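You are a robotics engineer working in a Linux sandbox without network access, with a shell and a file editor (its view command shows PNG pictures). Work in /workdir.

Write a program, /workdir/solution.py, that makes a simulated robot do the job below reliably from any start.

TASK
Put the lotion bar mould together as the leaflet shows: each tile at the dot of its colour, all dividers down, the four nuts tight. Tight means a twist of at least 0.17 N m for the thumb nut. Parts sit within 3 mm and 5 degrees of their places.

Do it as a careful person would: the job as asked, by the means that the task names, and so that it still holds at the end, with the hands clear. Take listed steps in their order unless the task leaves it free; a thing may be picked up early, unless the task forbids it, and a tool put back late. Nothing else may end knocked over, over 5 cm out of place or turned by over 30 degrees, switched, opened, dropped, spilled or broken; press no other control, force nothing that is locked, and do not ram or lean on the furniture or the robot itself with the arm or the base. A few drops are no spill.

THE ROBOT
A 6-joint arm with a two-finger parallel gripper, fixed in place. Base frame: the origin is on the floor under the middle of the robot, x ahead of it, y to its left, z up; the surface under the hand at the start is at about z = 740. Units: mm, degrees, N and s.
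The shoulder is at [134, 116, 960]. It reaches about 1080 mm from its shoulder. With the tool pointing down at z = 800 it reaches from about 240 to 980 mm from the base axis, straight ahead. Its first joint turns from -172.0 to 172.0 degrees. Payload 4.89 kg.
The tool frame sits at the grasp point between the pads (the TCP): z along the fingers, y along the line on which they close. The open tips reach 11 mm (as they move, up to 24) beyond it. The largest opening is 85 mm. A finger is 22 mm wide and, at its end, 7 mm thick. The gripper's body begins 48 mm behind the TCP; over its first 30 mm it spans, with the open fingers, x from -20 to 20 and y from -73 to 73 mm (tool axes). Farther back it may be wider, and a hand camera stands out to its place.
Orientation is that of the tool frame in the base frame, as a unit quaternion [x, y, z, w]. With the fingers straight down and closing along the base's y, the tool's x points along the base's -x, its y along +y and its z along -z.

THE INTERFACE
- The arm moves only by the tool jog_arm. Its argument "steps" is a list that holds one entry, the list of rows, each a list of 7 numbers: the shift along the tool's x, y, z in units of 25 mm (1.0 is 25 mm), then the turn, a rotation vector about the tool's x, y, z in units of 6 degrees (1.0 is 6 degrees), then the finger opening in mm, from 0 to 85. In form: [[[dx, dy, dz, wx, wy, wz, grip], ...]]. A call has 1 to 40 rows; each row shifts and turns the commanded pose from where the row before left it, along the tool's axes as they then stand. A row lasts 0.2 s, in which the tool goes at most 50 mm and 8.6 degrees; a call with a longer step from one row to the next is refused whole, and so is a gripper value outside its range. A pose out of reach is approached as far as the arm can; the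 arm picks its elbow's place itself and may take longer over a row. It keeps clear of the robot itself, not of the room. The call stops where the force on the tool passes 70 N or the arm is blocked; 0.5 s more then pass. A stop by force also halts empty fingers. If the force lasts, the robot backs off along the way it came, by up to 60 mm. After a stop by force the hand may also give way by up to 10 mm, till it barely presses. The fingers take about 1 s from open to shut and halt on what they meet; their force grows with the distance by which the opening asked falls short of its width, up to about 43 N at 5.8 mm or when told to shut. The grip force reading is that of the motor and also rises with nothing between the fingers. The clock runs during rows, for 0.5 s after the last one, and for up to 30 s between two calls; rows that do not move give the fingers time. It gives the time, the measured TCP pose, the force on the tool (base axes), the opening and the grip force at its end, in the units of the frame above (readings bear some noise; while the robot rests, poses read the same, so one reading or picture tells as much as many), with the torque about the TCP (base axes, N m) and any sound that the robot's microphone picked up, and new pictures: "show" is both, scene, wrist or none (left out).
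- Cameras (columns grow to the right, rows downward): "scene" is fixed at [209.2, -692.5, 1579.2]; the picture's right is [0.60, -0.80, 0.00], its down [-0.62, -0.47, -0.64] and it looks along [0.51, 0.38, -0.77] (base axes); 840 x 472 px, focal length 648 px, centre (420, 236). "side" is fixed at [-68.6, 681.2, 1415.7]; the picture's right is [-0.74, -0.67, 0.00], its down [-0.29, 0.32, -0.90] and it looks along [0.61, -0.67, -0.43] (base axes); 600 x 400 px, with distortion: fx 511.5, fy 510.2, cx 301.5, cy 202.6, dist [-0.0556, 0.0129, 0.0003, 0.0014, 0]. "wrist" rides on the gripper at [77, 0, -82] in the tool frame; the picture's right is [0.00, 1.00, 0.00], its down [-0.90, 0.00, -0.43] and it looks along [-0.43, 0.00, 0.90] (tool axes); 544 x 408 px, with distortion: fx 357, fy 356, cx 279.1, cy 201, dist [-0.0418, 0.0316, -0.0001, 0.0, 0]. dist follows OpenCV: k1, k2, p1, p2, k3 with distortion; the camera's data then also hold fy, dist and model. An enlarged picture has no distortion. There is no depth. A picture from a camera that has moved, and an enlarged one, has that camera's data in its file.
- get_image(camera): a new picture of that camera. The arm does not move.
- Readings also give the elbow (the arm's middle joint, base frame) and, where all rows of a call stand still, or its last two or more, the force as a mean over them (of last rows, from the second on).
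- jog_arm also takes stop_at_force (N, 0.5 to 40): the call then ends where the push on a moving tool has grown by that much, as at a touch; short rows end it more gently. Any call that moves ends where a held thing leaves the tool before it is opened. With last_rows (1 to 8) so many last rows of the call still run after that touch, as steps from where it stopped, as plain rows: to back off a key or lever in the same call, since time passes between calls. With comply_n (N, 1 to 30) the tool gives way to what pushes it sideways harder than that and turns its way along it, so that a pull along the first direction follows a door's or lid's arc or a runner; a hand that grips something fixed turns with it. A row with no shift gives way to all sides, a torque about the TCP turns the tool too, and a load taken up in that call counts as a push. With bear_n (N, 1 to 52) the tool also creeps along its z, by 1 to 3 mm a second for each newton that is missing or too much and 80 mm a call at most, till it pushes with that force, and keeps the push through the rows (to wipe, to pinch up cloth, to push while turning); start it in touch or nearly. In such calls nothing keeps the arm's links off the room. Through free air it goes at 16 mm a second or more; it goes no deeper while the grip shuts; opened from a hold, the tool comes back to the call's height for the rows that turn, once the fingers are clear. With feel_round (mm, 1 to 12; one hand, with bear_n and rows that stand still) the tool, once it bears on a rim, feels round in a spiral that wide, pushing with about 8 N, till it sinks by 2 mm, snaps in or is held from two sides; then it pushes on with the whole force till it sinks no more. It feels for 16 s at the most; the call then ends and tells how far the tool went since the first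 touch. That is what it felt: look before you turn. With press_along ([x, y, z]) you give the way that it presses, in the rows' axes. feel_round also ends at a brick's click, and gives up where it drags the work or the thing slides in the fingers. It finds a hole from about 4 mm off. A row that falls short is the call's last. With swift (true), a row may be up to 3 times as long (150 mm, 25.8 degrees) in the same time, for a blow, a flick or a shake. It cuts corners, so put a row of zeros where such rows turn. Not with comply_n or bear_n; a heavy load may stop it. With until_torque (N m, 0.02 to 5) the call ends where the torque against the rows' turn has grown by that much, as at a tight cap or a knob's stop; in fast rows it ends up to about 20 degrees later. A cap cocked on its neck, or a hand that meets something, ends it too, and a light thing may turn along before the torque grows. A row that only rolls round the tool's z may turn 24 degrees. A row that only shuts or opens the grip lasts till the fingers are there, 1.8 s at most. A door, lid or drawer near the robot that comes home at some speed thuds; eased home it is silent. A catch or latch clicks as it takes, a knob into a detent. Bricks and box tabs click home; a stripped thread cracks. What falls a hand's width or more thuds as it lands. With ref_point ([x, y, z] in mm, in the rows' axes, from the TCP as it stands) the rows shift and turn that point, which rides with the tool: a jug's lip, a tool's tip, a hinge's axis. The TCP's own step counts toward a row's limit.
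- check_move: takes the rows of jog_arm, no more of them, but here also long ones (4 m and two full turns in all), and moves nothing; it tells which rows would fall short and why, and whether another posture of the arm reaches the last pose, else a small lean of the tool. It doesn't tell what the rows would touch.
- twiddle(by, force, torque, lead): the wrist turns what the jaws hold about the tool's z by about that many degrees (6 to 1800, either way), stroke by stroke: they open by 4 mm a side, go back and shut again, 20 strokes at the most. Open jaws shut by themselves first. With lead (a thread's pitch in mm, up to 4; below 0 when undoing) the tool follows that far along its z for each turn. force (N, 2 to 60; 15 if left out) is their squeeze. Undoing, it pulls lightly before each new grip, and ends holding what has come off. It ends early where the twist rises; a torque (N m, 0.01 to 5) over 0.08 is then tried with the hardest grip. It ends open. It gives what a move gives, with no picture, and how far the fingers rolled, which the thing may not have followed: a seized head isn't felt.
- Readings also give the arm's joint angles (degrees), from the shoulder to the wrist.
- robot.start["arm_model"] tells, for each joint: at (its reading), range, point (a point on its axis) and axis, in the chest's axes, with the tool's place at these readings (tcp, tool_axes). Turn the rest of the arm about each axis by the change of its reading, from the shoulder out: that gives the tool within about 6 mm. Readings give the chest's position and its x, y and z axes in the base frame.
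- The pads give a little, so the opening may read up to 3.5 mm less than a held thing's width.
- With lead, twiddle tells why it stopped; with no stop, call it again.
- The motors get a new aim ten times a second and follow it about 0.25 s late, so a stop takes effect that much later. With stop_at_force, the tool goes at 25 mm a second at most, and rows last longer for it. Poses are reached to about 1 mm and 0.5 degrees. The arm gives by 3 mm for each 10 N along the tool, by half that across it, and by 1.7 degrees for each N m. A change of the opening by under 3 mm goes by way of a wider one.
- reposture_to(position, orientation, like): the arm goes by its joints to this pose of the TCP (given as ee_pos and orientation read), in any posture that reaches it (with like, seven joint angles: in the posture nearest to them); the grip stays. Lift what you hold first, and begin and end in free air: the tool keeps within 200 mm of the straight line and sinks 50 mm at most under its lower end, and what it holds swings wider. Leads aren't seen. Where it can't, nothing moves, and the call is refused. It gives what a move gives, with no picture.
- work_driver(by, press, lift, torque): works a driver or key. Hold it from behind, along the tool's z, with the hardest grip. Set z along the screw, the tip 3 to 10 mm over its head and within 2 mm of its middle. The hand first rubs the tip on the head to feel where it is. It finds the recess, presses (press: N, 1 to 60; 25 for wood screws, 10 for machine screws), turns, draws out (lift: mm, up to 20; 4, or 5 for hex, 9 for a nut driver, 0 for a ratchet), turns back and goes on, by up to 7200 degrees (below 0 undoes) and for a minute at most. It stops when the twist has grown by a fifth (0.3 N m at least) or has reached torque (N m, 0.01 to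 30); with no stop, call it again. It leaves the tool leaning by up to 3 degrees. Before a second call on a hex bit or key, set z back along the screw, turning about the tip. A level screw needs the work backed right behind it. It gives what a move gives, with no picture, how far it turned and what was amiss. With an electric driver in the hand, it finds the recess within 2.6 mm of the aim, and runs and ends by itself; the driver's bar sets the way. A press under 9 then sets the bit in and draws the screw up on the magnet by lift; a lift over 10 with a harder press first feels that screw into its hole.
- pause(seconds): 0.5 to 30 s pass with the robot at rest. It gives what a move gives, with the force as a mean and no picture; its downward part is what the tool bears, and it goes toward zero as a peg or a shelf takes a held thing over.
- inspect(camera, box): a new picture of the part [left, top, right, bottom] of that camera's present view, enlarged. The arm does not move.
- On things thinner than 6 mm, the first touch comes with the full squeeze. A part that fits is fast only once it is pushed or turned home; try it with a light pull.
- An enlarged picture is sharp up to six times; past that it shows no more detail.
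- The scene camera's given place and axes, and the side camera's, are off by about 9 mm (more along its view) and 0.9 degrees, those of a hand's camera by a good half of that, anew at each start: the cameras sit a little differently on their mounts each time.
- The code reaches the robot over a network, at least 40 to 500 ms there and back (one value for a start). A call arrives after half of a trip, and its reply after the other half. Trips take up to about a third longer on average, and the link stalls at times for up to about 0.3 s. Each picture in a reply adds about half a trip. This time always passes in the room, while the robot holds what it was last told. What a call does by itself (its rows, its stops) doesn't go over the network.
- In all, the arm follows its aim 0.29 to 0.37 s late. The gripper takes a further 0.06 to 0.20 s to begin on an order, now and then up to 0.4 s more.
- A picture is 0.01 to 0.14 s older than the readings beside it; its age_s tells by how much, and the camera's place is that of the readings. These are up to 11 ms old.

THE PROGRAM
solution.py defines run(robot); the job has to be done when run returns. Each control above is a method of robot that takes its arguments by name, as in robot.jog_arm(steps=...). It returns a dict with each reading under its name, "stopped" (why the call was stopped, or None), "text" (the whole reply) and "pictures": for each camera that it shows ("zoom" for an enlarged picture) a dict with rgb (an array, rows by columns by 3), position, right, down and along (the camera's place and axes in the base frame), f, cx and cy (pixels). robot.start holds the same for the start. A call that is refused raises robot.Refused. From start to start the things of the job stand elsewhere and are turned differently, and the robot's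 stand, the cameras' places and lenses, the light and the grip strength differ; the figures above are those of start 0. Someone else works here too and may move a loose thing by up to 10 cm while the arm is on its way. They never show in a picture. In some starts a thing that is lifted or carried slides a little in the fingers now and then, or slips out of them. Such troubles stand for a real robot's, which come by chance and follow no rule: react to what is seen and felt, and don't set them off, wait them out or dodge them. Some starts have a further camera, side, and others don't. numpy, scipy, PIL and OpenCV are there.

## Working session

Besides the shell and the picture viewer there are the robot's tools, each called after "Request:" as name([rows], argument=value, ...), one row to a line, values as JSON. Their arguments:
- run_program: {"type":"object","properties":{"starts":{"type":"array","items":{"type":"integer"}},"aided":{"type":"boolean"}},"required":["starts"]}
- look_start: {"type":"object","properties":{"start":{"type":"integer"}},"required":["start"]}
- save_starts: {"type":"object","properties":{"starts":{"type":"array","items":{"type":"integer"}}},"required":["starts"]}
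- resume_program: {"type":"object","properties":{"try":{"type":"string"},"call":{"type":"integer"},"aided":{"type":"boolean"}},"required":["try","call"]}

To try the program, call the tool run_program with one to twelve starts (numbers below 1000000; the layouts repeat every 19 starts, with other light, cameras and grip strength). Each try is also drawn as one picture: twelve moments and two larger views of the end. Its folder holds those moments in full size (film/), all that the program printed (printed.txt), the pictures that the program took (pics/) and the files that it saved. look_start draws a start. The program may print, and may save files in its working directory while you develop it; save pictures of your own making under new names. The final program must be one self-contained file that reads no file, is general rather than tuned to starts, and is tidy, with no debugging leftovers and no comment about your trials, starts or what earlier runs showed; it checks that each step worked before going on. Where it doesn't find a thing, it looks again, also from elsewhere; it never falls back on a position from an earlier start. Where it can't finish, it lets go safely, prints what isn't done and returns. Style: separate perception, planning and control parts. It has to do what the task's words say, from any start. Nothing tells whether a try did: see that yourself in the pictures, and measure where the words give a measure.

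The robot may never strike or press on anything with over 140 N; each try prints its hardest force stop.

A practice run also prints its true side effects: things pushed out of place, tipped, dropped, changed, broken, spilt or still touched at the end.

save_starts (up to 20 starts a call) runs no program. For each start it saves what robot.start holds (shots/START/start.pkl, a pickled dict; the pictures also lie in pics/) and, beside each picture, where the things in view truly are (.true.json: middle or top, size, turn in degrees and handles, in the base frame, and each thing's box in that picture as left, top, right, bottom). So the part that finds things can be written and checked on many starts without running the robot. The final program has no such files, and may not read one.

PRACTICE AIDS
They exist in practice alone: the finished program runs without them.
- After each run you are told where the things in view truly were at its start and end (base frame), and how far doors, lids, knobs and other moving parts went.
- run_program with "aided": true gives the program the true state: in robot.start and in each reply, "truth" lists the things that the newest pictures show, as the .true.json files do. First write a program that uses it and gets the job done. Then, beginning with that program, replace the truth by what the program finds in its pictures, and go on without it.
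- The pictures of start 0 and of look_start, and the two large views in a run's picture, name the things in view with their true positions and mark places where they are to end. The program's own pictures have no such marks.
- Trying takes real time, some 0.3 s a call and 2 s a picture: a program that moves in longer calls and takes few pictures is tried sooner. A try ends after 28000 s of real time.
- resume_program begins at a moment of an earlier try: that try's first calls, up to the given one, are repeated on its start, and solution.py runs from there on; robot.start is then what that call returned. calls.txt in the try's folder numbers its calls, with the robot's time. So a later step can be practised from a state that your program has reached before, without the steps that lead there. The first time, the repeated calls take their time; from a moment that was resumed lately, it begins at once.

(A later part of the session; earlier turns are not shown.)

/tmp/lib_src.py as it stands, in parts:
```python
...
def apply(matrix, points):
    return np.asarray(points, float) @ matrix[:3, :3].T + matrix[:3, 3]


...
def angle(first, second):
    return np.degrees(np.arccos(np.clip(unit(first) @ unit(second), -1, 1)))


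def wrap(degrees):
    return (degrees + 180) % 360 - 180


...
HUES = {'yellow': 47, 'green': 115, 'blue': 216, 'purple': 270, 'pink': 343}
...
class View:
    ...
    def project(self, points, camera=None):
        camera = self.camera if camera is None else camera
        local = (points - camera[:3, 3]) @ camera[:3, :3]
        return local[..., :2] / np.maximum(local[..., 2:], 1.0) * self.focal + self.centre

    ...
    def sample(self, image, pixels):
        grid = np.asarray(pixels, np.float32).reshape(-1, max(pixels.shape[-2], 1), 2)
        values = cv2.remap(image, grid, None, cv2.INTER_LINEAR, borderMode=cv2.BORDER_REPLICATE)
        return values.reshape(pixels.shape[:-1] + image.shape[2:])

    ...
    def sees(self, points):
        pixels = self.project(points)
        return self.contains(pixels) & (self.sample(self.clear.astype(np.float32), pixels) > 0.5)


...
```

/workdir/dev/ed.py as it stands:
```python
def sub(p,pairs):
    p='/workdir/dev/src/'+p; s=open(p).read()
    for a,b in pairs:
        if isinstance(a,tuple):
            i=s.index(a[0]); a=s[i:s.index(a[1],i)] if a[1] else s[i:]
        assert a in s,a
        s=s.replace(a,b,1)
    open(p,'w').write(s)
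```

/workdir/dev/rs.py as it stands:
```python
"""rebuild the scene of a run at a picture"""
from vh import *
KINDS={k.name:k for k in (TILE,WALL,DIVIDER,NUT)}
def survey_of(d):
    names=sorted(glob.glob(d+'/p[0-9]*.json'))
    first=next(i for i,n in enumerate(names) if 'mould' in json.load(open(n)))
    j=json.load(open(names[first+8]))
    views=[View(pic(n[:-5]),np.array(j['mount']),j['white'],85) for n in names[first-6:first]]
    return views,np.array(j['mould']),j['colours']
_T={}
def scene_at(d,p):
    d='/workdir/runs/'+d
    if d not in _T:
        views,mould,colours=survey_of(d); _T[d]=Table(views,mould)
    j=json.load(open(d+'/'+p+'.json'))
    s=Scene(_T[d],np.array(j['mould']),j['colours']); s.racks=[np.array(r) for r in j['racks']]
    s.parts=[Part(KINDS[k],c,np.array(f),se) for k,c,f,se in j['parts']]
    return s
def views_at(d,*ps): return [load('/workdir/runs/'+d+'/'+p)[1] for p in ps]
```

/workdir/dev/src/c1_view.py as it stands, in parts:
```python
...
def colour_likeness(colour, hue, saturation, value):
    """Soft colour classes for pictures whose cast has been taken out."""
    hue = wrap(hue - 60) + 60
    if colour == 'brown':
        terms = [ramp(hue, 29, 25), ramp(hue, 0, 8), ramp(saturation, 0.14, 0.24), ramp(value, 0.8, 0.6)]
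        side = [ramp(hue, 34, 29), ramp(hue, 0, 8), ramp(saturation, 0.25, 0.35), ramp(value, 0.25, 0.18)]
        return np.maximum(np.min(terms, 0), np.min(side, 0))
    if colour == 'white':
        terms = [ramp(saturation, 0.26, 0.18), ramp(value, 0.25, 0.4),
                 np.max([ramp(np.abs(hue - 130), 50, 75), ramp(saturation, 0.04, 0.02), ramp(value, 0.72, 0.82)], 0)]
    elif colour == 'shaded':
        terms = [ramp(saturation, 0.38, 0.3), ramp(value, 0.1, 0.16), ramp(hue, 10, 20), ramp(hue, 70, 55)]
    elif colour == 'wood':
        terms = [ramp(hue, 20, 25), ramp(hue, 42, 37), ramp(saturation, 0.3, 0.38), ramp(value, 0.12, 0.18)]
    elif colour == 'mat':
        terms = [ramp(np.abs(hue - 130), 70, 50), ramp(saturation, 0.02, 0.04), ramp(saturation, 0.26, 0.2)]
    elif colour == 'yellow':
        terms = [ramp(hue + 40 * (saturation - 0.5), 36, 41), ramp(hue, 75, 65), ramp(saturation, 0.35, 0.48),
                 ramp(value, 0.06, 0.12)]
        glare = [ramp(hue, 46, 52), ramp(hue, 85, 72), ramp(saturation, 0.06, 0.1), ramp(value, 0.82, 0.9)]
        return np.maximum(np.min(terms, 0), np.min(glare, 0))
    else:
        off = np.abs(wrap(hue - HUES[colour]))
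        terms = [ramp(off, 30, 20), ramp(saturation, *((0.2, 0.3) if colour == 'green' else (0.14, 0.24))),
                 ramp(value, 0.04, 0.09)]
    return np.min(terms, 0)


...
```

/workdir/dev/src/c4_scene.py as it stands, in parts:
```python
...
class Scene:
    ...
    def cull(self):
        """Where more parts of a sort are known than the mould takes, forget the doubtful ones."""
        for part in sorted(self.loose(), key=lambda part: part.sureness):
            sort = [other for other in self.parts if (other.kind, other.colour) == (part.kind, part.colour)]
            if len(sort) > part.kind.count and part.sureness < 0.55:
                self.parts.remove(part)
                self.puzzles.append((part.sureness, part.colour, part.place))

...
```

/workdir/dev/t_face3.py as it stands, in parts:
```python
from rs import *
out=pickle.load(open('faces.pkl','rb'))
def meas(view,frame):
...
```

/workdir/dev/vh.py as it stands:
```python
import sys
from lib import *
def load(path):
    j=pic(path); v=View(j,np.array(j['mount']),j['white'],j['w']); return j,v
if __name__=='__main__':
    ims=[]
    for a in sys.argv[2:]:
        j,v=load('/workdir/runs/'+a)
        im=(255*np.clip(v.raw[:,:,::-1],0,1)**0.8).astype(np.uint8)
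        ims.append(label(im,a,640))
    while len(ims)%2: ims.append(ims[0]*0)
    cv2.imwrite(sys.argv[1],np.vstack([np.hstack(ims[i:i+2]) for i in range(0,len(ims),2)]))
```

View /tmp/a.png

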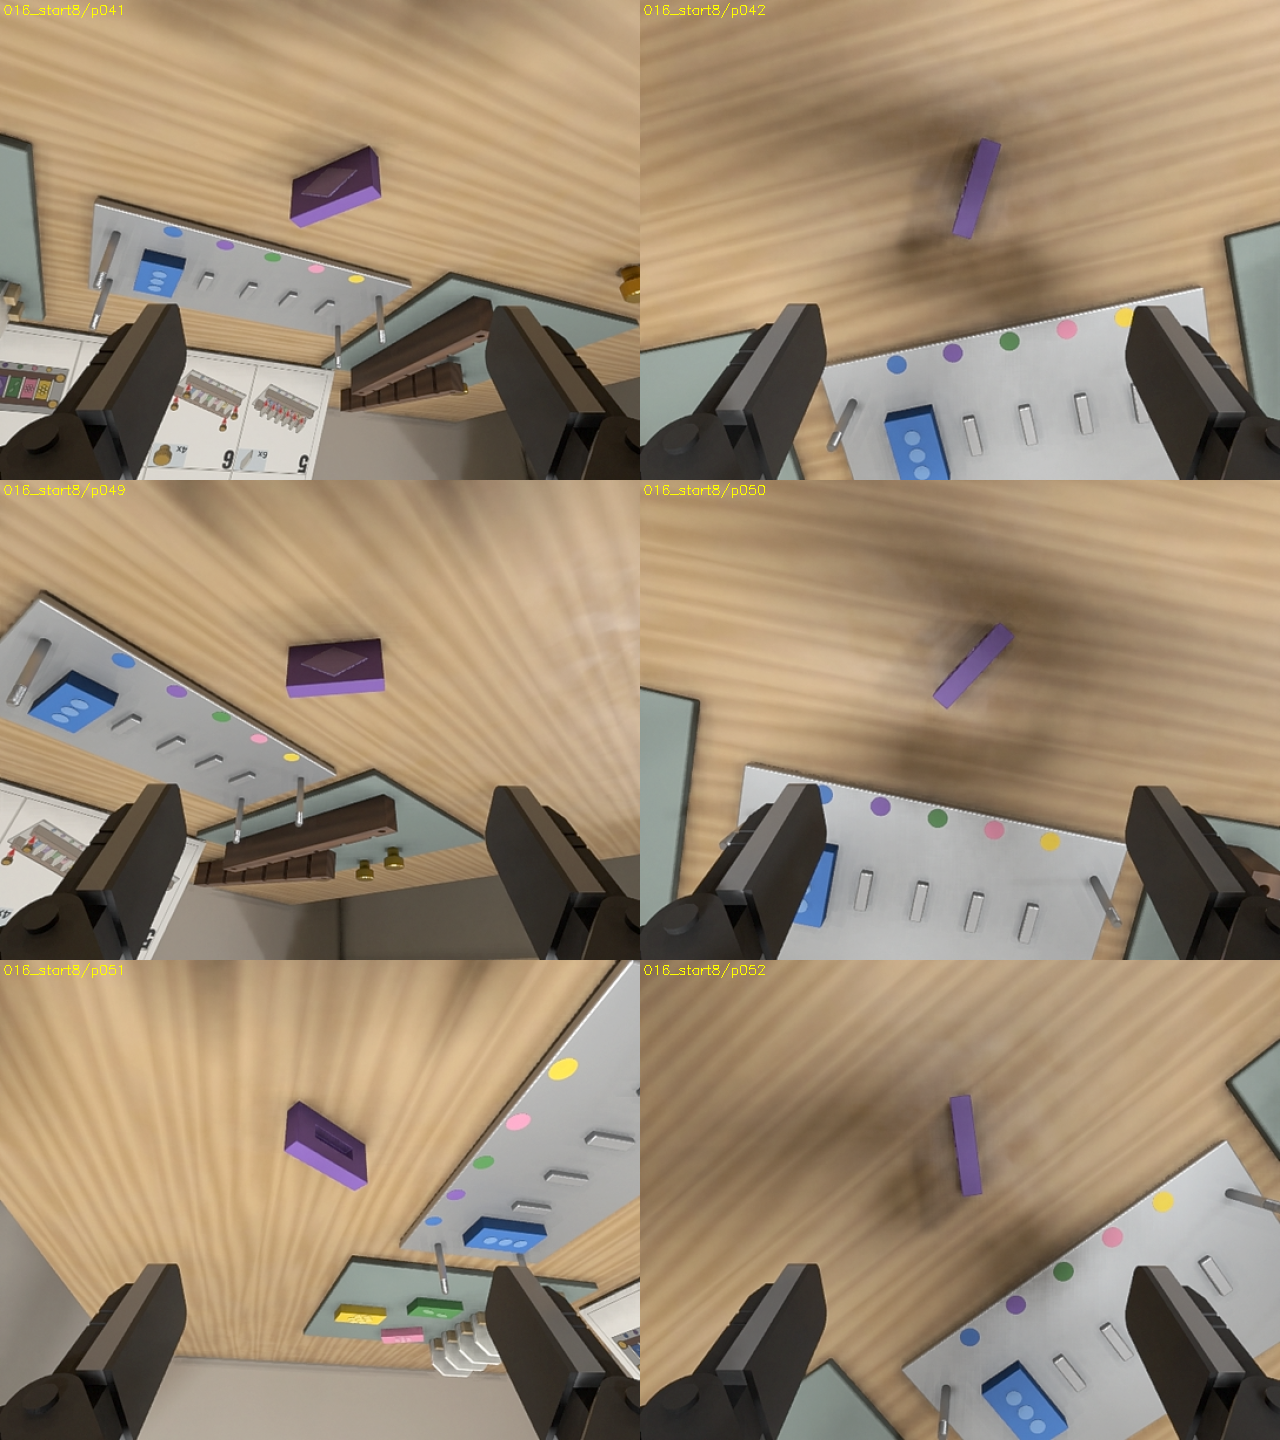

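```bash
cd /workdir/dev; export OMP_NUM_THREADS=1; cat > t_hue.py <<'E'
from rs import *
out=pickle.load(open('faces.pkl','rb'))
S={c:[] for c in HUES}
def add(v,f,col):
    for ax,h in ((0,15.3),(1,27),(2,5.2)):
        for s in (1,-1):
            n=np.eye(3)[ax]*s; c=apply(f,n*h)
            if angle(v.eye-c,f[:3,:3]@n)>62: continue
            P=np.array([[x,y,z] for x in np.linspace(-11,11,5) for y in np.linspace(-22,22,5) for z in (-1.5,1.5)]); P[:,ax]=s*h
            P=apply(f,P)
            if not v.sees(P).all(): continue
            px=v.project(P)
            rgb=np.median(v.sample(v.rgb,px),0)
            S[col].append((*cv2.cvtColor(rgb[None,None],cv2.COLOR_RGB2HSV)[0,0],ax))
for n,col,f,t in out:
    if 'start3/' in n and int(n[-3:])>60: continue
    j,v=load(n); add(v,f,col)
for p in (41,42,49,50,51,52,61,63):
    j,v=load('/workdir/runs/016_start8/p%03d'%p)
    f=[np.array(f) for k,c,f,se in json.load(open('/workdir/runs/016_start8/p063.json'))['parts'] if c=='purple'][0]
    add(v,f,'purple'); print(p,np.round(S['purple'][-2:],2).tolist())
im=np.full((900,1440,3),255,np.uint8)
C={'yellow':(0,180,200),'green':(0,160,0),'blue':(255,0,0),'purple':(200,0,130),'pink':(130,100,255)}
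for c in S:
    for h,s,v,ax in S[c]:
        cv2.circle(im,(int(h*4),int(440-v*400)),2,C[c],-1)
        cv2.circle(im,(int(h*4),int(890-s*430)),2,C[c],-1)
for h in range(0,360,20): cv2.line(im,(h*4,0),(h*4,900),(200,200,200)); cv2.putText(im,str(h),(h*4,12),0,.4,(0,0,0))
for k in np.arange(0,1.01,.2): 
    for y in (440-k*400,890-k*430): cv2.line(im,(0,int(y)),(1440,int(y)),(220,220,220))
cv2.imwrite('/tmp/a.png',im)
E
python3 t_hue.py
```

```text
41 [[268.18, 0.49, 0.7, 0.0], [319.1, 0.43, 0.22, 2.0]]
42 [[319.1, 0.43, 0.22, 2.0], [268.23, 0.45, 0.41, 0.0]]
49 [[268.05, 0.49, 0.69, 0.0], [318.98, 0.43, 0.21, 2.0]]
50 [[318.98, 0.43, 0.21, 2.0], [266.19, 0.44, 0.49, 0.0]]
51 [[267.9, 0.49, 0.74, 0.0], [287.54, 0.43, 0.29, 2.0]]
52 [[287.54, 0.43, 0.29, 2.0], [266.33, 0.44, 0.46, 0.0]]
61 [[268.33, 0.49, 0.7, 0.0], [317.5, 0.42, 0.21, 2.0]]
63 [[292.79, 0.43, 0.25, 1.0], [283.77, 0.44, 0.27, 2.0]]
```

View /tmp/a.png

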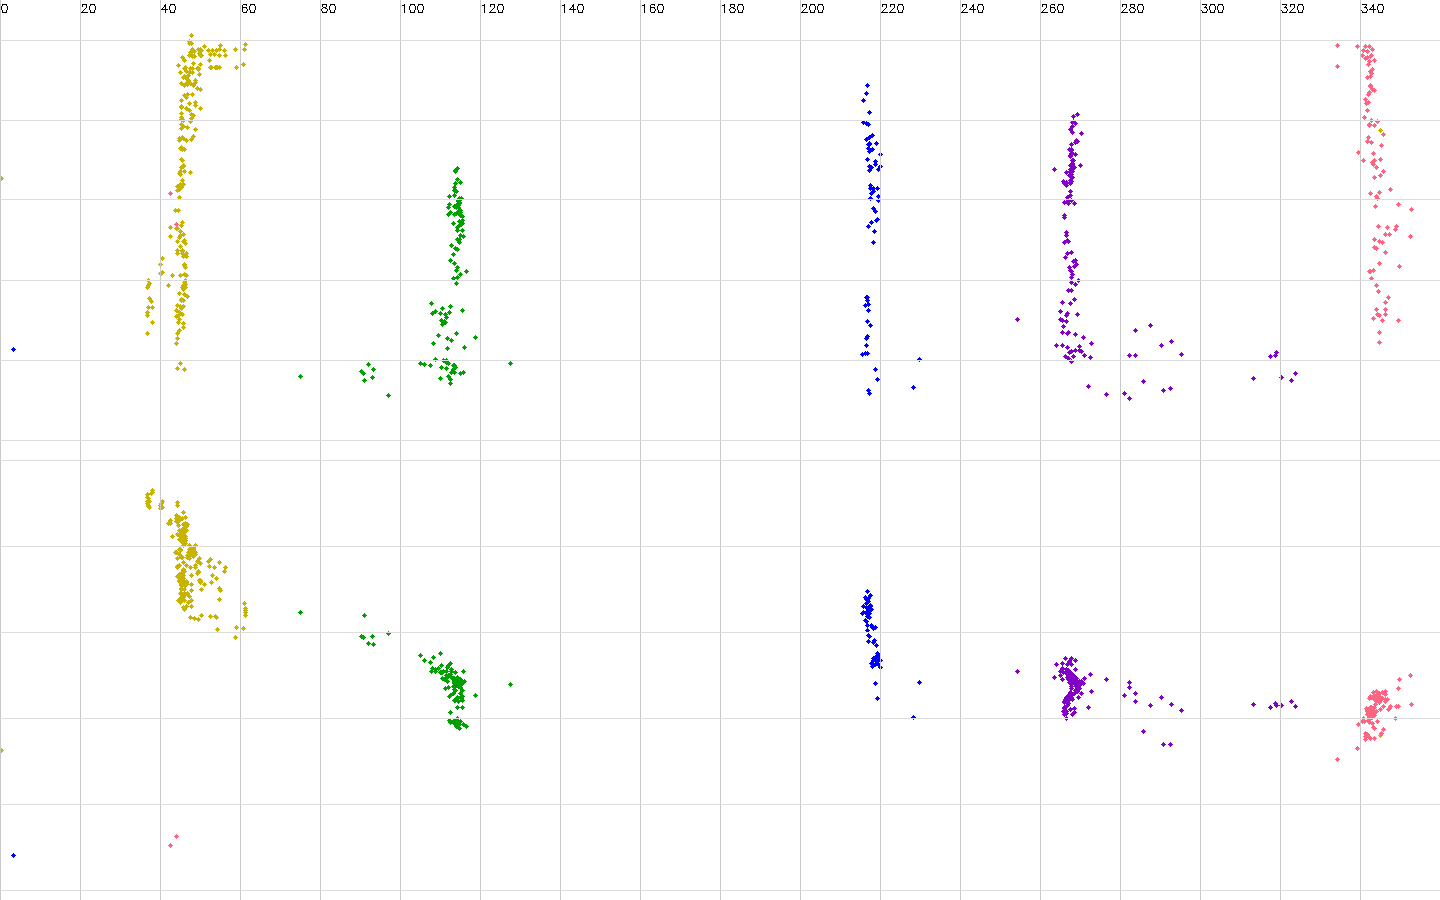

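```bash
cd /workdir/dev; cat > /tmp/e.py <<'E'
from ed import sub
sub('c1_view.py',[("""        off = np.abs(wrap(hue - HUES[colour]))
""","""        # On faces in shade, the table's warm glow shifts green toward yellow and purple toward pink.
        unshifted = np.interp(hue % 360, (0, 70, 80, 115, 270, 328, 336, 360), (0, 70, 95, 115, 270, 290, 336, 360))
        off = np.abs(wrap(np.where(value < 0.36, np.float32(unshifted), hue) - HUES[colour]))
""")])
sub('c4_scene.py',[("""            if len(sort) > part.kind.count and part.sureness < 0.55:
""","""            twice = sum(np.linalg.norm(other.place - part.place) < 5 for other in self.parts) > 1
            if len(sort) > part.kind.count and (part.sureness < 0.55 or twice):
""")])
E
PYTHONPATH=. python3 /tmp/e.py;  sed -n '/far wall/,$p' ../runs/016_start3/log.txt | cut -c1-190 | grep -v "stamp\|review False" | head -150
```

```text
== fitting the far wall 0
    jog 15 [ 675.6 -140.7  938.1] err [-1.8 -0.5  0.2] 0.1 F [0.7, 0.0, -0.6] w 85.3 t 550.6   
    p067 bias [ 1.3  -0.44 -0.45]
    jog 15 [ 843.1 -175.6  987.5] err [ 2.1 -1.  -0.1] 0.1 F [-1.0, 0.1, 0.4] w 85.3 t 554.7   
    p068 bias [ 1.08 -0.18 -0.49]
  review True brown [ 817.7 -170.3  756.2] ('wall', array([ 817.8, -169.9,  756.3]), array([0., 0.])) 0.95
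  pick [ 817.8 -169.9  756.3] w 20.0 38.0 [ 0.   0.  24.9] lean 0 to [ 722. -199.  765.]
    jog 18 [ 817.8 -169.9  831.1] err [-0.6  0.1 -0. ] 0.2 F [0.2, 0.0, 0.3] w 38.0 t 563.8   
    p069 bias [ 0.68 -0.49 -0.12]
  before [-0.18 -0.21  0.02] [-0.01 -0.    0.03] 0.88
    jog 4 [ 817.6 -170.1  816.1] err [ 0.2 -0.1 -0.3] 0.2 F [0.2, 0.7, 0.4] w 38.0 t 565.6 {'stop_at_force': 8}  
    jog 9 [ 817.6 -170.1  781.1] err [ 0.5 -0.2 -0.1] 0.3 F [-0.7, -0.4, 1.2] w 38.0 t 568.1 {'stop_at_force': 8}  
    jog 2 [ 817.7 -170.1  781.1] err [-0.3  0.8  0.2] 0.2 F [0.2, -0.5, 1.6] w 20.3 t 569.8   
    jog 4 [ 817.7 -170.   797.2] err [ 1.3  0.6 -1.2] 0.2 F [-0.4, 0.6, -0.9] w 20.3 t 571.4 {'stop_at_force': 12}  
    jog 16 [ 721.6 -198.2  851.6] err [-0.5 -0.1 -1. ] 0.1 F [-0.4, 0.0, -1.3] w 20.3 t 575.6   
    p070 bias [ 0.78 -0.91 -0.4 ]
  in hand firm [ 0.23 -0.06 -0.05] [-0.03 -0.09  0.03] 0.9
  in hand slid [ 0.35 -0.05 -0.28] [-0.08 -0.12  0.03] 0.91
  track 4 0 [0.43 0.28] -0.07 [0.14 0.05]
    jog 5 [ 722.1 -198.2  836.6] err [0.6 1.1 0.3] 0.1 F [0.4, -0.7, -1.5] w 20.3 t 578.2 {'stop_at_force': 6}  
    jog 3 [ 722.1 -198.2  836.6] err [ 0.1  0.8 -0.4] 0.1 F [0.0, 0.5, -1.2] w 20.3 t 579.5   
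    jog 3 [ 722.1 -198.2  836.6] err [ 0.3 -0.5  0.2] 0.1 F [-0.5, -0.1, -1.2] w 20.3 t 580.8   
    jog 27 [ 722.2 -198.4  784.6] err [ 0.5  0.  37.3] 0.2 F [0.2, 0.5, 1.1] w 20.3 t 583.6 {'stop_at_force': 6} stopped in row 11: the force on the tool changed by as much as was asked; the
  left 32.3 [ 0.62 -0.25]
    jog 10 [ 722.2 -198.4  821.9] err [ -0.7   0.7 -32.9] 0.1 F [-1.1, -0.1, 0.8] w 20.3 t 590.6 {'bear_n': 8, 'press_along': [0.002826848064408186, -1.9977724836806477e-06, 0.99999600445503
  left -0.6 [-0.58  0.45]
    jog 2 [ 721.5 -197.7  789. ] err [0.2 0.  0. ] 0.0 F [1.0, 0.5, -0.3] w 27.3 t 592.5   
    jog 11 [ 721.5 -197.8  839. ] err [-0.7 -1.6 -0.1] 0.0 F [0.7, 0.6, 0.7] w 27.3 t 595.4 {'stop_at_force': 20}  
    jog 20 [ 582.  -160.2  946.4] err [-0.9  2.1 -0.7] 0.4 F [0.0, 0.0, -0.1] w 85.2 t 600.4   
    p071 bias [ 1.24 -0.46 -0.47]
    jog 16 [ 747.  -205.6  995.8] err [ 1.7 -1.2  0.7] 0.1 F [0.3, 0.5, 0.1] w 85.2 t 604.7   
    p072 bias [ 0.85 -0.49 -0.58]
  track 10 0 [-0.41  0.17] -0.02 [0.18 0.49]
  check brown wall [ 0.15  0.73 -0.2 ] [ 0.06 -0.31 -0.13] 0.87 0.63
== fitting the near wall 0
    jog 15 [579.4  61.1 947.1] err [ 1.9 -3.4 -2.3] 0.1 F [0.7, -0.6, -0.2] w 85.2 t 609.8   
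    p073 bias [ 1.21 -0.35 -0.21]
    jog 16 [749.6  79.1 996.5] err [-1.7  0.9 -1.3] 0.1 F [1.1, 0.1, 0.4] w 85.2 t 614.1   
    p074 bias [ 0.68 -0.46 -0.45]
  review True brown [723.8  76.3 765.3] ('wall', array([723.7,  77.2, 765.3]), array([0., 0.])) 0.84
found white [657.  82. 765.] ('divider', array([675.,  70., 839.]), 0.39)
found white [657.  82. 765.] ('divider', array([667.,  79., 772.]), 0.45)
found white [610.  76. 765.] ('divider', array([640.,  72., 772.]), 0.36)
found white [610.  82. 765.] ('divider', array([639.,  81., 769.]), 0.42)
found white [ 734. -121.  765.] ('divider', array([ 724., -107.,  751.]), 0.27)
  pick [723.7  77.2 765.3] w 20.0 38.0 [ 3.   0.  24.9] lean 0 to [ 646. -198.  765.]
    jog 10 [726.7  77.3 840.1] err [2.5 1.8 3.3] 0.3 F [0.3, -0.8, 1.0] w 38.5 t 626.9   
    p075 bias [ 1.06 -0.34 -0.23]
  before [0.67 0.01 0.03] [ 0.   -0.01 -0.08] 0.92
    jog 4 [727.4  77.3 825.2] err [-0.6 -0.4 -1.7] 0.3 F [0.0, 0.1, 0.3] w 38.5 t 628.8 {'stop_at_force': 8}  
    jog 9 [727.4  77.3 790.2] err [-2.3 -0.3 -2.8] 0.3 F [0.4, 0.2, -0.4] w 38.5 t 631.3 {'stop_at_force': 8}  
    jog 2 [726.9  77.2 789.6] err [-1.8 -0.3 -2.1] 0.3 F [-0.3, -0.7, 1.5] w 19.9 t 633.0   
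    jog 4 [726.6  77.2 805.2] err [-0.7 -0.5 -0.8] 0.4 F [0.6, 0.4, -0.8] w 19.9 t 634.4 {'stop_at_force': 12}  
    jog 12 [702.9  -2.1 924.4] err [-0.3 -0.5  2.1] 0.1 F [0.0, -0.1, -0.2] w 19.9 t 637.9   
CHAOS drop at [703.  -3. 926.] tilt 0
    jog 2 [702.9  -2.2 924.8] err [-0.1 -0.3  1.7] 0.1 F [0.6, 0.1, 0.4] w 28.2 t 639.2   
    jog 2 [702.9  -2.2 925.1] err [-0.1 -0.2  1.3] 0.1 F [-0.2, -0.1, -0.1] w 0.1 t 640.7   
!! chaos
    jog 11 [702.9  -2.4 975.4] err [-0.2  0.2 -1.8] 0.1 F [-0.3, -0.4, -0.2] w 0.1 t 643.6 {'stop_at_force': 20}  
    jog 13 [520.6  -1.8 953.2] err [ 0.3  1.2 -4.1] 0.3 F [-0.2, -0.3, -0.4] w 85.2 t 647.2   
    p076 bias [ 1.29 -0.36 -0.29]
    jog 16 [ 724.7   -2.5 1019.6] err [ 0.1  1.8 -2. ] 0.2 F [0.4, 0.5, -0.2] w 85.2 t 651.4   
    p077 bias [ 0.72 -0.6  -0.35]
found brown [706.  25. 765.] ('wall', array([713.,  22., 759.]), 0.71)
found white [ 735. -196.  765.] ('divider', array([ 747., -167.,  751.]), 0.23)
== fitting the near wall 1
    jog 16 [567.9  17.5 940.9] err [ 0.9 -1.8 -0.1] 0.3 F [0.5, 0.0, -0.2] w 85.2 t 659.2   
    p078 bias [ 1.29 -0.43 -0.19]
    jog 16 [739.   22.8 990.3] err [ 0.2 -1.2 -0.4] 0.3 F [0.4, -1.0, 0.5] w 85.2 t 663.5   
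    p079 bias [ 0.75 -0.63 -0.31]
  review True brown [713.1  22.  759. ] ('wall', array([713.4,  22.3, 759. ]), array([0., 2.])) 0.74
found white [656.  33. 765.] ('divider', array([665.,  29., 790.]), 0.31)
found white [ 735. -149.  765.] ('divider', array([ 744., -122.,  748.]), 0.15)
  pick [713.4  22.3 759. ] w 32.5 50.5 [ -3.  -20.1  -0. ] lean 0 to [ 484. -159.  750.]
    jog 10 [716.1  21.  829.1] err [1.6 0.6 0.9] 0.2 F [0.0, 0.2, -0.8] w 50.4 t 674.1   
    p080 bias [ 1.01 -0.29 -0.26]
  before [-0.34  0.11  0.02] [-0.    0.   -0.01] 0.87
    jog 4 [715.8  21.1 814.1] err [-1.1 -0.5 -0.5] 0.2 F [-0.1, 0.1, 0.1] w 50.4 t 675.9 {'stop_at_force': 8}  
    jog 9 [715.8  21.1 779.1] err [-1.  -1.8 -1.8] 0.3 F [0.0, 0.6, -0.6] w 50.4 t 678.4 {'stop_at_force': 8}  
    jog 2 [715.6  20.8 778.8] err [-0.8 -1.3 -0.9] 0.2 F [0.0, 0.4, 0.3] w 32.7 t 680.0   
    jog 4 [715.4  20.5 794.6] err [-2.5 -0.9 -0.9] 0.1 F [0.0, 0.1, -0.9] w 32.7 t 681.5 {'stop_at_force': 12}  
    jog 29 [ 483.6 -161.8  800.8] err [-2.6  1.1 -1. ] 0.3 F [0.3, -0.3, -1.0] w 32.7 t 688.4   
    p081 bias [ 0.75 -0.89 -0.34]
  in hand firm [-0.   -0.04 -0.06] [-0.    0.05  0.09] 0.71
  in hand slid [ 0.01 -0.04 -1.02] [-0.    0.21  0.28] 0.96
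    jog 7 [ 483.6 -161.7  779.8] err [-0.1 -1.5 -0.5] 0.3 F [0.0, -0.5, -0.9] w 32.7 t 690.9 {'stop_at_force': 3}  
    jog 20 [ 483.6 -161.7  759.8] err [ 0.5 -0.1  9.8] 0.3 F [0.2, -0.7, -0.7] w 32.7 t 693.9 {'stop_at_force': 3} stopped in row 12: the force on the tool changed by as much as was asked; t
    jog 2 [ 483.6 -161.9  769.6] err [0.5 0.1 0. ] 0.3 F [-0.5, 0.7, -0.3] w 39.2 t 695.2   
    jog 11 [ 483.7 -161.6  819.6] err [-0.7 -0.7 -1.2] 0.2 F [0.0, -0.1, 0.3] w 39.2 t 698.3 {'stop_at_force': 20}  
    jog 30 [ 349.3 -213.1  933.6] err [-1.1  2.5 -0.5] 0.2 F [-1.0, -1.1, 0.1] w 85.1 t 705.3   
    p082 bias [ 1.   -0.47 -0.38]
    jog 15 [ 508.7 -167.2  983. ] err [-1.5 -0.7 -0.2] 0.3 F [-0.1, -0.4, -0.3] w 85.1 t 709.3   
    p083 bias [ 0.67 -0.73 -0.22]
  review True brown [ 484.1 -159.1  751.7] ('wall', array([ 483.6, -159.5,  750. ]), array([0., 2.])) 0.72
found white [ 675. -252.  765.] ('divider', array([ 677., -253.,  751.]), 0.37)
  pick [ 483.6 -159.5  750. ] w 32.5 50.5 [-16.9 -16.9  -0. ] lean 45 to [ 484. -159.  860.]
    jog 24 [ 483.4 -211.8  802.2] err [-0.6 -0.5  0.7] 0.3 F [0.2, 0.2, 0.4] w 50.2 t 719.5   
    p084 bias [ 0.63 -0.12 -0.54]
  before [ 0.2  -0.    0.01] [ 0.    0.   -0.02] 0.74
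    jog 3 [ 483.6 -201.2  791.6] err [-0.1  0.6  0.7] 0.4 F [0.6, 0.2, 0.4] w 50.2 t 721.1 {'stop_at_force': 8}  
    jog 9 [ 483.7 -176.4  766.9] err [ 0.1 -0.4 -1. ] 0.5 F [0.0, 0.0, -0.1] w 50.2 t 723.5 {'stop_at_force': 8}  
    jog 2 [ 483.7 -176.5  766.7] err [ 0.1 -0.3 -0.8] 0.3 F [-0.2, 0.2, 0.8] w 33.2 t 725.2   
    jog 4 [ 483.8 -176.6  782.5] err [ 0.1  0.2 -1.2] 0.4 F [0.0, -0.2, -0.5] w 33.2 t 726.7 {'stop_at_force': 12}  
    jog 27 [ 497.3 -151.1  909.3] err [ 0.2  0.5 -0.1] 0.2 F [-0.6, 0.6, -0.2] w 33.2 t 734.4   
    p085 bias [ 0.73 -0.76  0.23]
  in hand firm [ 0.24 -0.08 -0.04] [ 0.03  0.07 -0.04] 0.99
  in hand slid [ 0.32 -0.08 -0.33] [ 0.03 -0.04 -0.05] 0.99
    jog 7 [ 497.2 -151.2  889.4] err [-0.8  0.8  1.5] 0.3 F [-0.2, -0.9, -1.0] w 33.2 t 736.8 {'stop_at_force': 3}  
    jog 21 [ 497.2 -151.2  869.4] err [0.3 0.7 9.2] 0.3 F [-0.2, -0.6, -0.2] w 33.2 t 740.0 {'stop_at_force': 3} stopped in row 13: the force on the tool changed by as much as was asked; the
    jog 2 [ 497.1 -151.2  878.6] err [-0.3  1.3  0.1] 0.2 F [0.9, -0.4, 0.0] w 39.6 t 741.2   
    jog 11 [ 527.7 -133.2  914. ] err [-0.9  0.3 -1.4] 0.2 F [0.4, 0.7, -0.9] w 39.6 t 744.1 {'stop_at_force': 20}  
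    jog 40 [ 500.9 -222.4 1009.4] err [-0.7  0.9 -0.3] 0.3 F [-0.1, -0.6, 0.5] w 85.2 t 754.4   
    jog 8 [ 349.2 -212.5 1043. ] err [0.6 0.3 0.5] 0.3 F [0.0, 0.6, -0.2] w 85.2 t 756.7   
    p086 bias [ 1.51 -0.28 -0.6 ]
    jog 15 [ 508.6 -166.4 1092.4] err [ 1.4  0.5 -1.4] 0.3 F [0.8, 0.9, -0.2] w 85.2 t 760.8   
    p087 bias [ 0.84 -0.69 -0.15]
  review True brown [ 484.  -158.4  861.2] ('wall', array([ 482.5, -158.1,  860. ]), array([0., 1.])) 0.84
found pink [ 716. -238.  765.] ('tile', array([ 727., -256.,  753.]), 0.0)
found pink [ 717. -271.  765.] ('tile', array([ 727., -255.,  753.]), 0.0)
found white [ 677. -146.  765.] ('divider', array([ 678., -144.,  751.]), 0.38)
found white [ 676. -217.  765.] ('divider', array([ 678., -248.,  751.]), 0.4)
  pick [ 482.5 -158.1  860. ] w 20.0 38.0 [ 22.   0. -22.] lean 45 to [ 646. -198.  765.]
    jog 23 [ 510.7 -208.1  917.4] err [-1.2  2.2  1. ] 0.2 F [-0.8, 0.1, 0.3] w 38.3 t 773.7   
    p088 bias [ 0.72 -0.46 -0.34]
  before [ 0.1   0.33 -0.02] [-0.03  0.07 -0.17] 0.66
    jog 3 [ 505.6 -198.5  906.7] err [ 0.4 -1.8 -0.6] 0.1 F [-0.6, -0.9, 0.1] w 38.3 t 775.3 {'stop_at_force': 8}  
    jog 9 [ 493.4 -177.   882. ] err [ 0.1 -1.1 -1.3] 0.1 F [-0.7, -0.3, 0.5] w 38.3 t 777.8 {'stop_at_force': 8}  
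    jog 2 [ 493.4 -177.2  881.7] err [ 0.1 -0.9 -0.9] 0.1 F [-0.1, 1.2, 0.1] w 20.4 t 779.5   
    jog 4 [ 493.4 -177.4  897.5] err [-0.2 -0.5 -0.5] 0.1 F [0.2, -0.3, -0.9] w 20.4 t 780.9 {'stop_at_force': 12}  
    jog 28 [ 645.7 -177.4  849.5] err [-0.2  2.3 -0.5] 0.4 F [-0.2, 0.4, -1.8] w 20.4 t 787.7   
    p089 bias [ 1.17 -0.92  0.07]
  in hand firm [-0.42  0.03 -0.07] [0.03 0.04 0.03] 0.7
  in hand slid [-2.38  0.02  1.87] [0.01 0.05 0.05] 0.67
  track none 0
    jog 6 [ 645.6 -177.1  834.2] err [-0.1  0.2  1.4] 0.4 F [0.3, 0.3, -0.8] w 20.4 t 790.2 {'stop_at_force': 6}  
    jog 3 [ 645.6 -177.1  834.2] err [ 0.5 -0.4  0.7] 0.4 F [0.3, 0.2, -0.2] w 20.4 t 791.5   
    jog 27 [ 645.9 -177.3  782.2] err [ 0.4 -0.4 49.2] 0.2 F [0.2, 0.4, -0.5] w 20.4 t 793.1 {'stop_at_force': 6} stopped in row 5: the force on the tool changed by as much as was asked; the
  left 44.2 [ 0.63 -0.62]
    jog 10 [ 645.9 -177.3  831.4] err [ -1.6  -0.5 -44.8] 3.0 F [0.7, 0.2, 0.7] w 20.4 t 800.0 {'bear_n': 8, 'press_along': [0.7080575850451734, -0.0036970943399246003, 0.7061450189256019], 
  left -0.6 [-1.37 -0.72]
    jog 2 [ 644.3 -177.8  786.6] err [0. 0. 0.] 0.0 F [0.3, -0.8, 0.0] w 27.2 t 801.3   
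    jog 11 [ 644.4 -140.7  820.1] err [ 1.  -0.4 -1.6] 0.1 F [-0.3, -0.2, -0.8] w 27.2 t 804.2 {'stop_at_force': 20}  
    jog 16 [ 506.8 -155.5  946.4] err [-1.2  0.5 -0. ] 0.3 F [0.8, -0.1, 0.9] w 84.8 t 808.3   
    p090 bias [ 0.98 -0.74  0.06]
    jog 16 [ 670.4 -205.8  995.8] err [-0.6 -0.9 -1.4] 0.2 F [0.8, 1.1, -0.1] w 84.8 t 812.6   
    p091 bias [ 0.63 -0.62 -0.36]
  track 9 1 [ 0.17 -0.62] -0.01 [0.4  0.17]
  check brown wall [-1.95 -0.56  0.4 ] [ -0.96  -0.03 179.81] 0.69 0.91
    jog 15 [ 504.2 -231.2  946.4] err [ 0.7 -0.2 -0.6] 0.3 F [-0.8, -0.2, 0.0] w 84.8 t 817.8   
    p092 bias [ 1.46 -0.46 -0.54]
```

```bash
cd /workdir/dev; sed -n '/p092 bias/,$p' ../runs/016_start3/log.txt | cut -c1-150 | grep -v "stamp\|review False\|^    jog" | head -150
```

```text
    p092 bias [ 1.46 -0.46 -0.54]
    p093 bias [ 0.7  -0.5  -0.38]
  track 10 0 [-0.44  0.11] -0.05 [0.28 0.26]
  check brown wall [-1.68 -0.61 -0.13] [ -0.85  -0.03 179.8 ] 0.68 0.9
!! it does not sit right
== fitting the near wall 2
    p094 bias [ 1.04 -0.53 -0.23]
    p095 bias [ 0.77 -0.36 -0.6 ]
  review True brown [ 643.6 -199.2  764.4] ('wall', array([ 643.7, -199.2,  764.5]), array([0., 0.])) 0.91
  pick [ 643.7 -199.2  764.5] w 20.0 38.0 [-0.   0.  24.9] lean 0 to [ 645. -199.  765.]
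    p096 bias [ 0.74 -0.56 -0.46]
  before [ 0.05 -0.1  -0.01] [-0.01 -0.    0.04] 0.93
    p097 bias [ 0.5  -0.33  0.11]
  in hand firm [-0.12 -0.03  0.11] [ 0.01 -0.02 -0.03] 0.88
  in hand slid [-0.43 -0.04  0.51] [ 0.06 -0.29 -0.04] 0.91
  track none 0
  left 44.05 [-1.33 -0.74]
  left 33.25 [-0.63 -0.34]
  left 33.25 [-0.73 -0.34]
  left 26.75 [-0.63 -1.14]
  left 25.75 [-0.53 -1.24]
    p098 bias [ 0.52 -0.83  0.46]
  in hand firm [-0.21 -0.04 -0.01] [-0.   -0.02  0.05] 0.31
  in hand slid [1.57 0.58 2.35] [0.17 8.14 0.24] 0.86
  track none 0
  left 42.01 [-0.07 -1.11]
  left 69.51 [-2.37 -0.01]
  left 70.81 [-3.17 -0.21]
  left 78.31 [-4.57 -1.51]
  left 27.31 [-3.37 -1.11]
!! it does not go in
    p099 bias [ 0.79 -0.59 -0.25]
  in hand firm [-0.13  0.02 -0.01] [ 0.    0.08 -0.01] 0.27
  in hand slid [-2.78 -0.54  1.08] [ -0.12 -13.24   0.08] 0.87
== fitting the near wall 3
    p100 bias [ 1.11 -0.03 -0.32]
    p101 bias [ 0.73 -0.95 -0.41]
  review True brown [ 483.6 -159.9  756.5] ('wall', array([ 483.4, -159.9,  756.3]), array([0., 0.])) 0.89
found yellow [ 725. -143.  765.] ('tile', array([ 734., -140.,  753.]), 0.58)
found green [ 706. -217.  765.] ('tile', array([ 718., -216.,  753.]), 0.51)
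found blue [ 680. -293.  765.] ('tile', array([ 692., -282.,  753.]), 0.88)
found purple [ 690. -257.  765.] ('tile', array([ 715., -257.,  753.]), 0.4)
found pink [ 717. -180.  765.] ('tile', array([ 733., -180.,  753.]), 0.37)
found white [ 661. -171.  765.] ('divider', array([ 658., -143.,  768.]), 0.27)
found white [ 669. -194.  765.] ('divider', array([ 653., -210.,  771.]), 0.26)
found white [ 706. -154.  765.] ('divider', array([ 726., -115.,  751.]), 0.39)
found white [ 706. -154.  765.] ('divider', array([ 718., -172.,  751.]), 0.59)
found white [ 670. -328.  765.] ('divider', array([ 692., -288.,  743.]), 0.3)
found white [ 670. -328.  765.] ('divider', array([ 648., -302.,  781.]), 0.16)
  pick [ 483.4 -159.9  756.3] w 20.0 38.0 [-0.   0.  24.9] lean 0 to [ 645. -199.  765.]
    p102 bias [ 0.88 -0.64 -0.18]
  before [ 0.15 -0.11  0.03] [-0.01  0.    0.04] 0.93
    p103 bias [ 0.7  -0.56  0.12]
  in hand firm [-0.01 -0.08 -0.06] [-0.01 -0.18  0.16] 0.91
  in hand slid [-0.01 -0.1  -0.19] [-0.01 -0.33  0.2 ] 0.93
  track none 0
  left 19.41 [ 0.71 -0.42]
  left 4.11 [ 1.91 -1.02]
  left 4.01 [ 2.41 -1.32]
    p104 bias [ 1.74 -0.55 -0.28]
    p105 bias [ 0.72 -0.44 -0.42]
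  track 3 7 [ 2.22 11.46] 0 [11.06  1.92]
  check brown wall [ 0.4   1.43 -0.43] [-0.38 -0.04  0.28] 0.25 0.24
    p106 bias [ 1.05 -0.27 -0.35]
    p107 bias [ 0.98 -0.58 -0.49]
  track 3 7 [-0.43 -0.09] 0 [10.45  1.68]
  check brown wall [0.27 1.1  0.51] [ 0.45 -0.33  0.56] 0.28 0.24
!! it does not sit right
== fitting the near wall 4
    p108 bias [ 1.24 -0.6  -0.21]
    p109 bias [ 0.95 -0.48 -0.22]
  review True yellow [ 734.3 -140.5  753.5] ('tile', array([ 726.5, -137.4,  753.5]), array([0., 0.])) 0.98
found green [ 709. -210.  765.] ('tile', array([ 704., -209.,  753.]), 0.63)
found purple [ 698. -246.  765.] ('tile', array([ 694., -246.,  760.]), 0.25)
found pink [ 720. -174.  765.] ('tile', array([ 716., -172.,  753.]), 0.84)
found brown [ 759. -168.  765.] ('wall', array([ 741., -218.,  765.]), 0.88)
found white [ 719. -153.  765.] ('divider', array([ 729., -111.,  751.]), 0.53)
found white [ 719. -153.  765.] ('divider', array([ 681., -115.,  745.]), 0.16)
found white [ 682. -104.  765.] ('divider', array([ 701., -104.,  751.]), 0.58)
found white [ 668. -191.  765.] ('divider', array([ 673., -192.,  781.]), 0.22)
found white [ 787. -135.  765.] ('divider', array([ 809., -135.,  742.]), 0.11)
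found white [ 763. -213.  765.] ('divider', array([ 756., -206.,  742.]), 0.29)
found white [ 667. -216.  765.] ('divider', array([ 658., -214.,  751.]), 0.45)
found white [ 733. -307.  765.] ('divider', array([ 724., -305.,  751.]), 0.17)
    p110 bias [ 0.99 -0.38 -0.06]
    p111 bias [ 0.72 -0.31 -0.22]
  review True blue [ 692.2 -282.   753.5] ('tile', array([ 692. , -281. ,  753.5]), array([0., 0.])) 0.71
found purple [ 698. -251.  765.] ('tile', array([ 694., -243.,  753.]), 0.98)
found white [ 681. -320.  765.] ('divider', array([ 709., -316.,  743.]), 0.47)
found white [ 666. -223.  765.] ('divider', array([ 678., -182.,  800.]), 0.2)
found white [ 615. -294.  765.] ('divider', array([ 643., -293.,  748.]), 0.35)
found white [ 669. -189.  765.] ('divider', array([ 678., -161.,  751.]), 0.17)
found white [ 674. -150.  765.] ('divider', array([ 677., -161.,  751.]), 0.17)
found white [ 769. -194.  765.] ('divider', array([ 741., -225.,  830.]), 0.22)
    p112 bias [ 0.82 -0.74 -0.23]
    p113 bias [ 0.62 -0.39 -0.25]
  tumbled 0.33 0.8
  review True brown [ 647.4 -186.2  765. ] ('wall', array([ 645.3, -197.7,  768.4]), array([13.3,  0. ])) 0.8
found white [ 667. -185.  765.] ('divider', array([ 678., -157.,  751.]), 0.47)
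found white [ 667. -197.  765.] ('divider', array([ 665., -209.,  771.]), 0.36)
found white [ 611. -290.  765.] ('divider', array([ 624., -291.,  781.]), 0.27)
found white [ 737. -112.  765.] ('divider', array([ 771., -116.,  742.]), 0.46)
found white [ 767. -201.  765.] ('divider', array([ 763., -203.,  742.]), 0.24)
found white [ 682. -316.  765.] ('divider', array([ 709., -316.,  742.]), 0.43)
  pick [ 645.3 -197.7  768.4] w 20.0 38.0 [-0.   0.  24.9] lean 13 to [ 647. -187.  765.]
    p114 bias [ 0.86 -0.96 -0.3 ]
  before [ 0.05 -0.14  0.02] [-0.01  0.   -0.01] 0.91
    p115 bias [ 0.71 -0.69 -0.13]
  in hand firm [ 0.15 -0.07  0.13] [0.02 0.03 0.04] 0.92
  in hand slid [ 0.07 -0.08  0.39] [0.03 0.06 0.05] 0.92
  track none 0
  left 12.4 [0.59 0.44]
  left 3.7 [0.49 0.54]
  left 3.7 [0.49 0.54]
    p116 bias [ 1.1  -0.63 -0.38]
    p117 bias [ 0.68 -0.87 -0.3 ]
  track 3 7 [-0.04 -0.13] 0 [10.26  1.56]
  check brown wall [-1.42  0.01  1.5 ] [ 0.38 -0.04  2.15] 0.45 0.41
== looking the mould over 0
    p118 bias [ 1.14 -0.86  0.18]
    p119 bias [ 0.74 -0.36 -0.74]
  track 3 4 [0.43 0.26] 0 [10.43  1.83]
  check brown wall [ 0.1  -0.63  0.86] [-0.23  0.14  0.16] 0.21 0.21
    p120 bias [ 1.3  -0.01 -0.23]
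    p121 bias [ 0.92 -0.54 -0.22]
  track 2 2 [ 5.21 -0.07] 0 [10.92  1.69]
  check brown wall [-0.15 -0.   -0.23] [ -0.04  -0.4  179.48] 0.2 0.21
    p122 bias [ 1.21 -0.56 -0.12]
    p123 bias [ 1.06 -0.32 -0.34]
  track 2 2 [-0.26 -0.55] 0 [10.93  1.63]
  check brown wall [-0.12 -1.13 -0.  ] [ 0.1  -0.17 -0.82] 0.25 0.25
  check brown wall [-0.39 -0.39  0.55] [-0.54  0.02 -0.33] 0.28 0.24
    p124 bias [ 0.78 -0.63 -0.4 ]
    p125 bias [ 0.76 -0.8  -0.65]
  track 3 7 [-5.32  0.32] 0 [10.21  1.57]
  check brown wall [-1.61  0.13  1.45] [0.17 1.18 2.04] 0.43 0.4
== fitting the far wall 0
    p126 bias [ 1.25 -0.33 -0.44]
    p127 bias [ 0.8  -0.5  -0.44]
  review True yellow [ 727.  -138.   753.5] ('tile', array([ 726.3, -137. ,  753.5]), array([0., 0.])) 0.98
found white [ 676. -149.  765.] ('divider', array([ 681., -155.,  751.]), 0.43)
found white [ 738. -110.  765.] ('divider', array([ 772., -113.,  741.]), 0.4)
found white [ 669. -195.  765.] ('divider', array([ 694., -210.,  751.]), 0.4)
found white [ 767. -197.  765.] ('divider', array([ 763., -218.,  742.]), 0.2)
found white [ 735. -295.  765.] ('divider', array([ 708., -297.,  771.]), 0.14)
found white [ 683. -309.  765.] ('divider', array([ 690., -276.,  781.]), 0.15)
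    p128 bias [ 1.32 -0.38 -0.4 ]
    p129 bias [ 0.8  -0.18 -0.52]
  review True blue [ 692.  -281.   753.5] ('tile', array([ 686.5, -279.2,  753.5]), array([0., 0.])) 0.71
found white [ 673. -319.  765.] ('divider', array([ 671., -303.,  746.]), 0.66)
```

```bash
cd /workdir/dev; python3 vh.py /tmp/a.png 016_start3/p078 016_start3/p079 016_start3/p082 016_start3/p083 016_start3/p086 016_start3/p087
```

```text
(no output)
```

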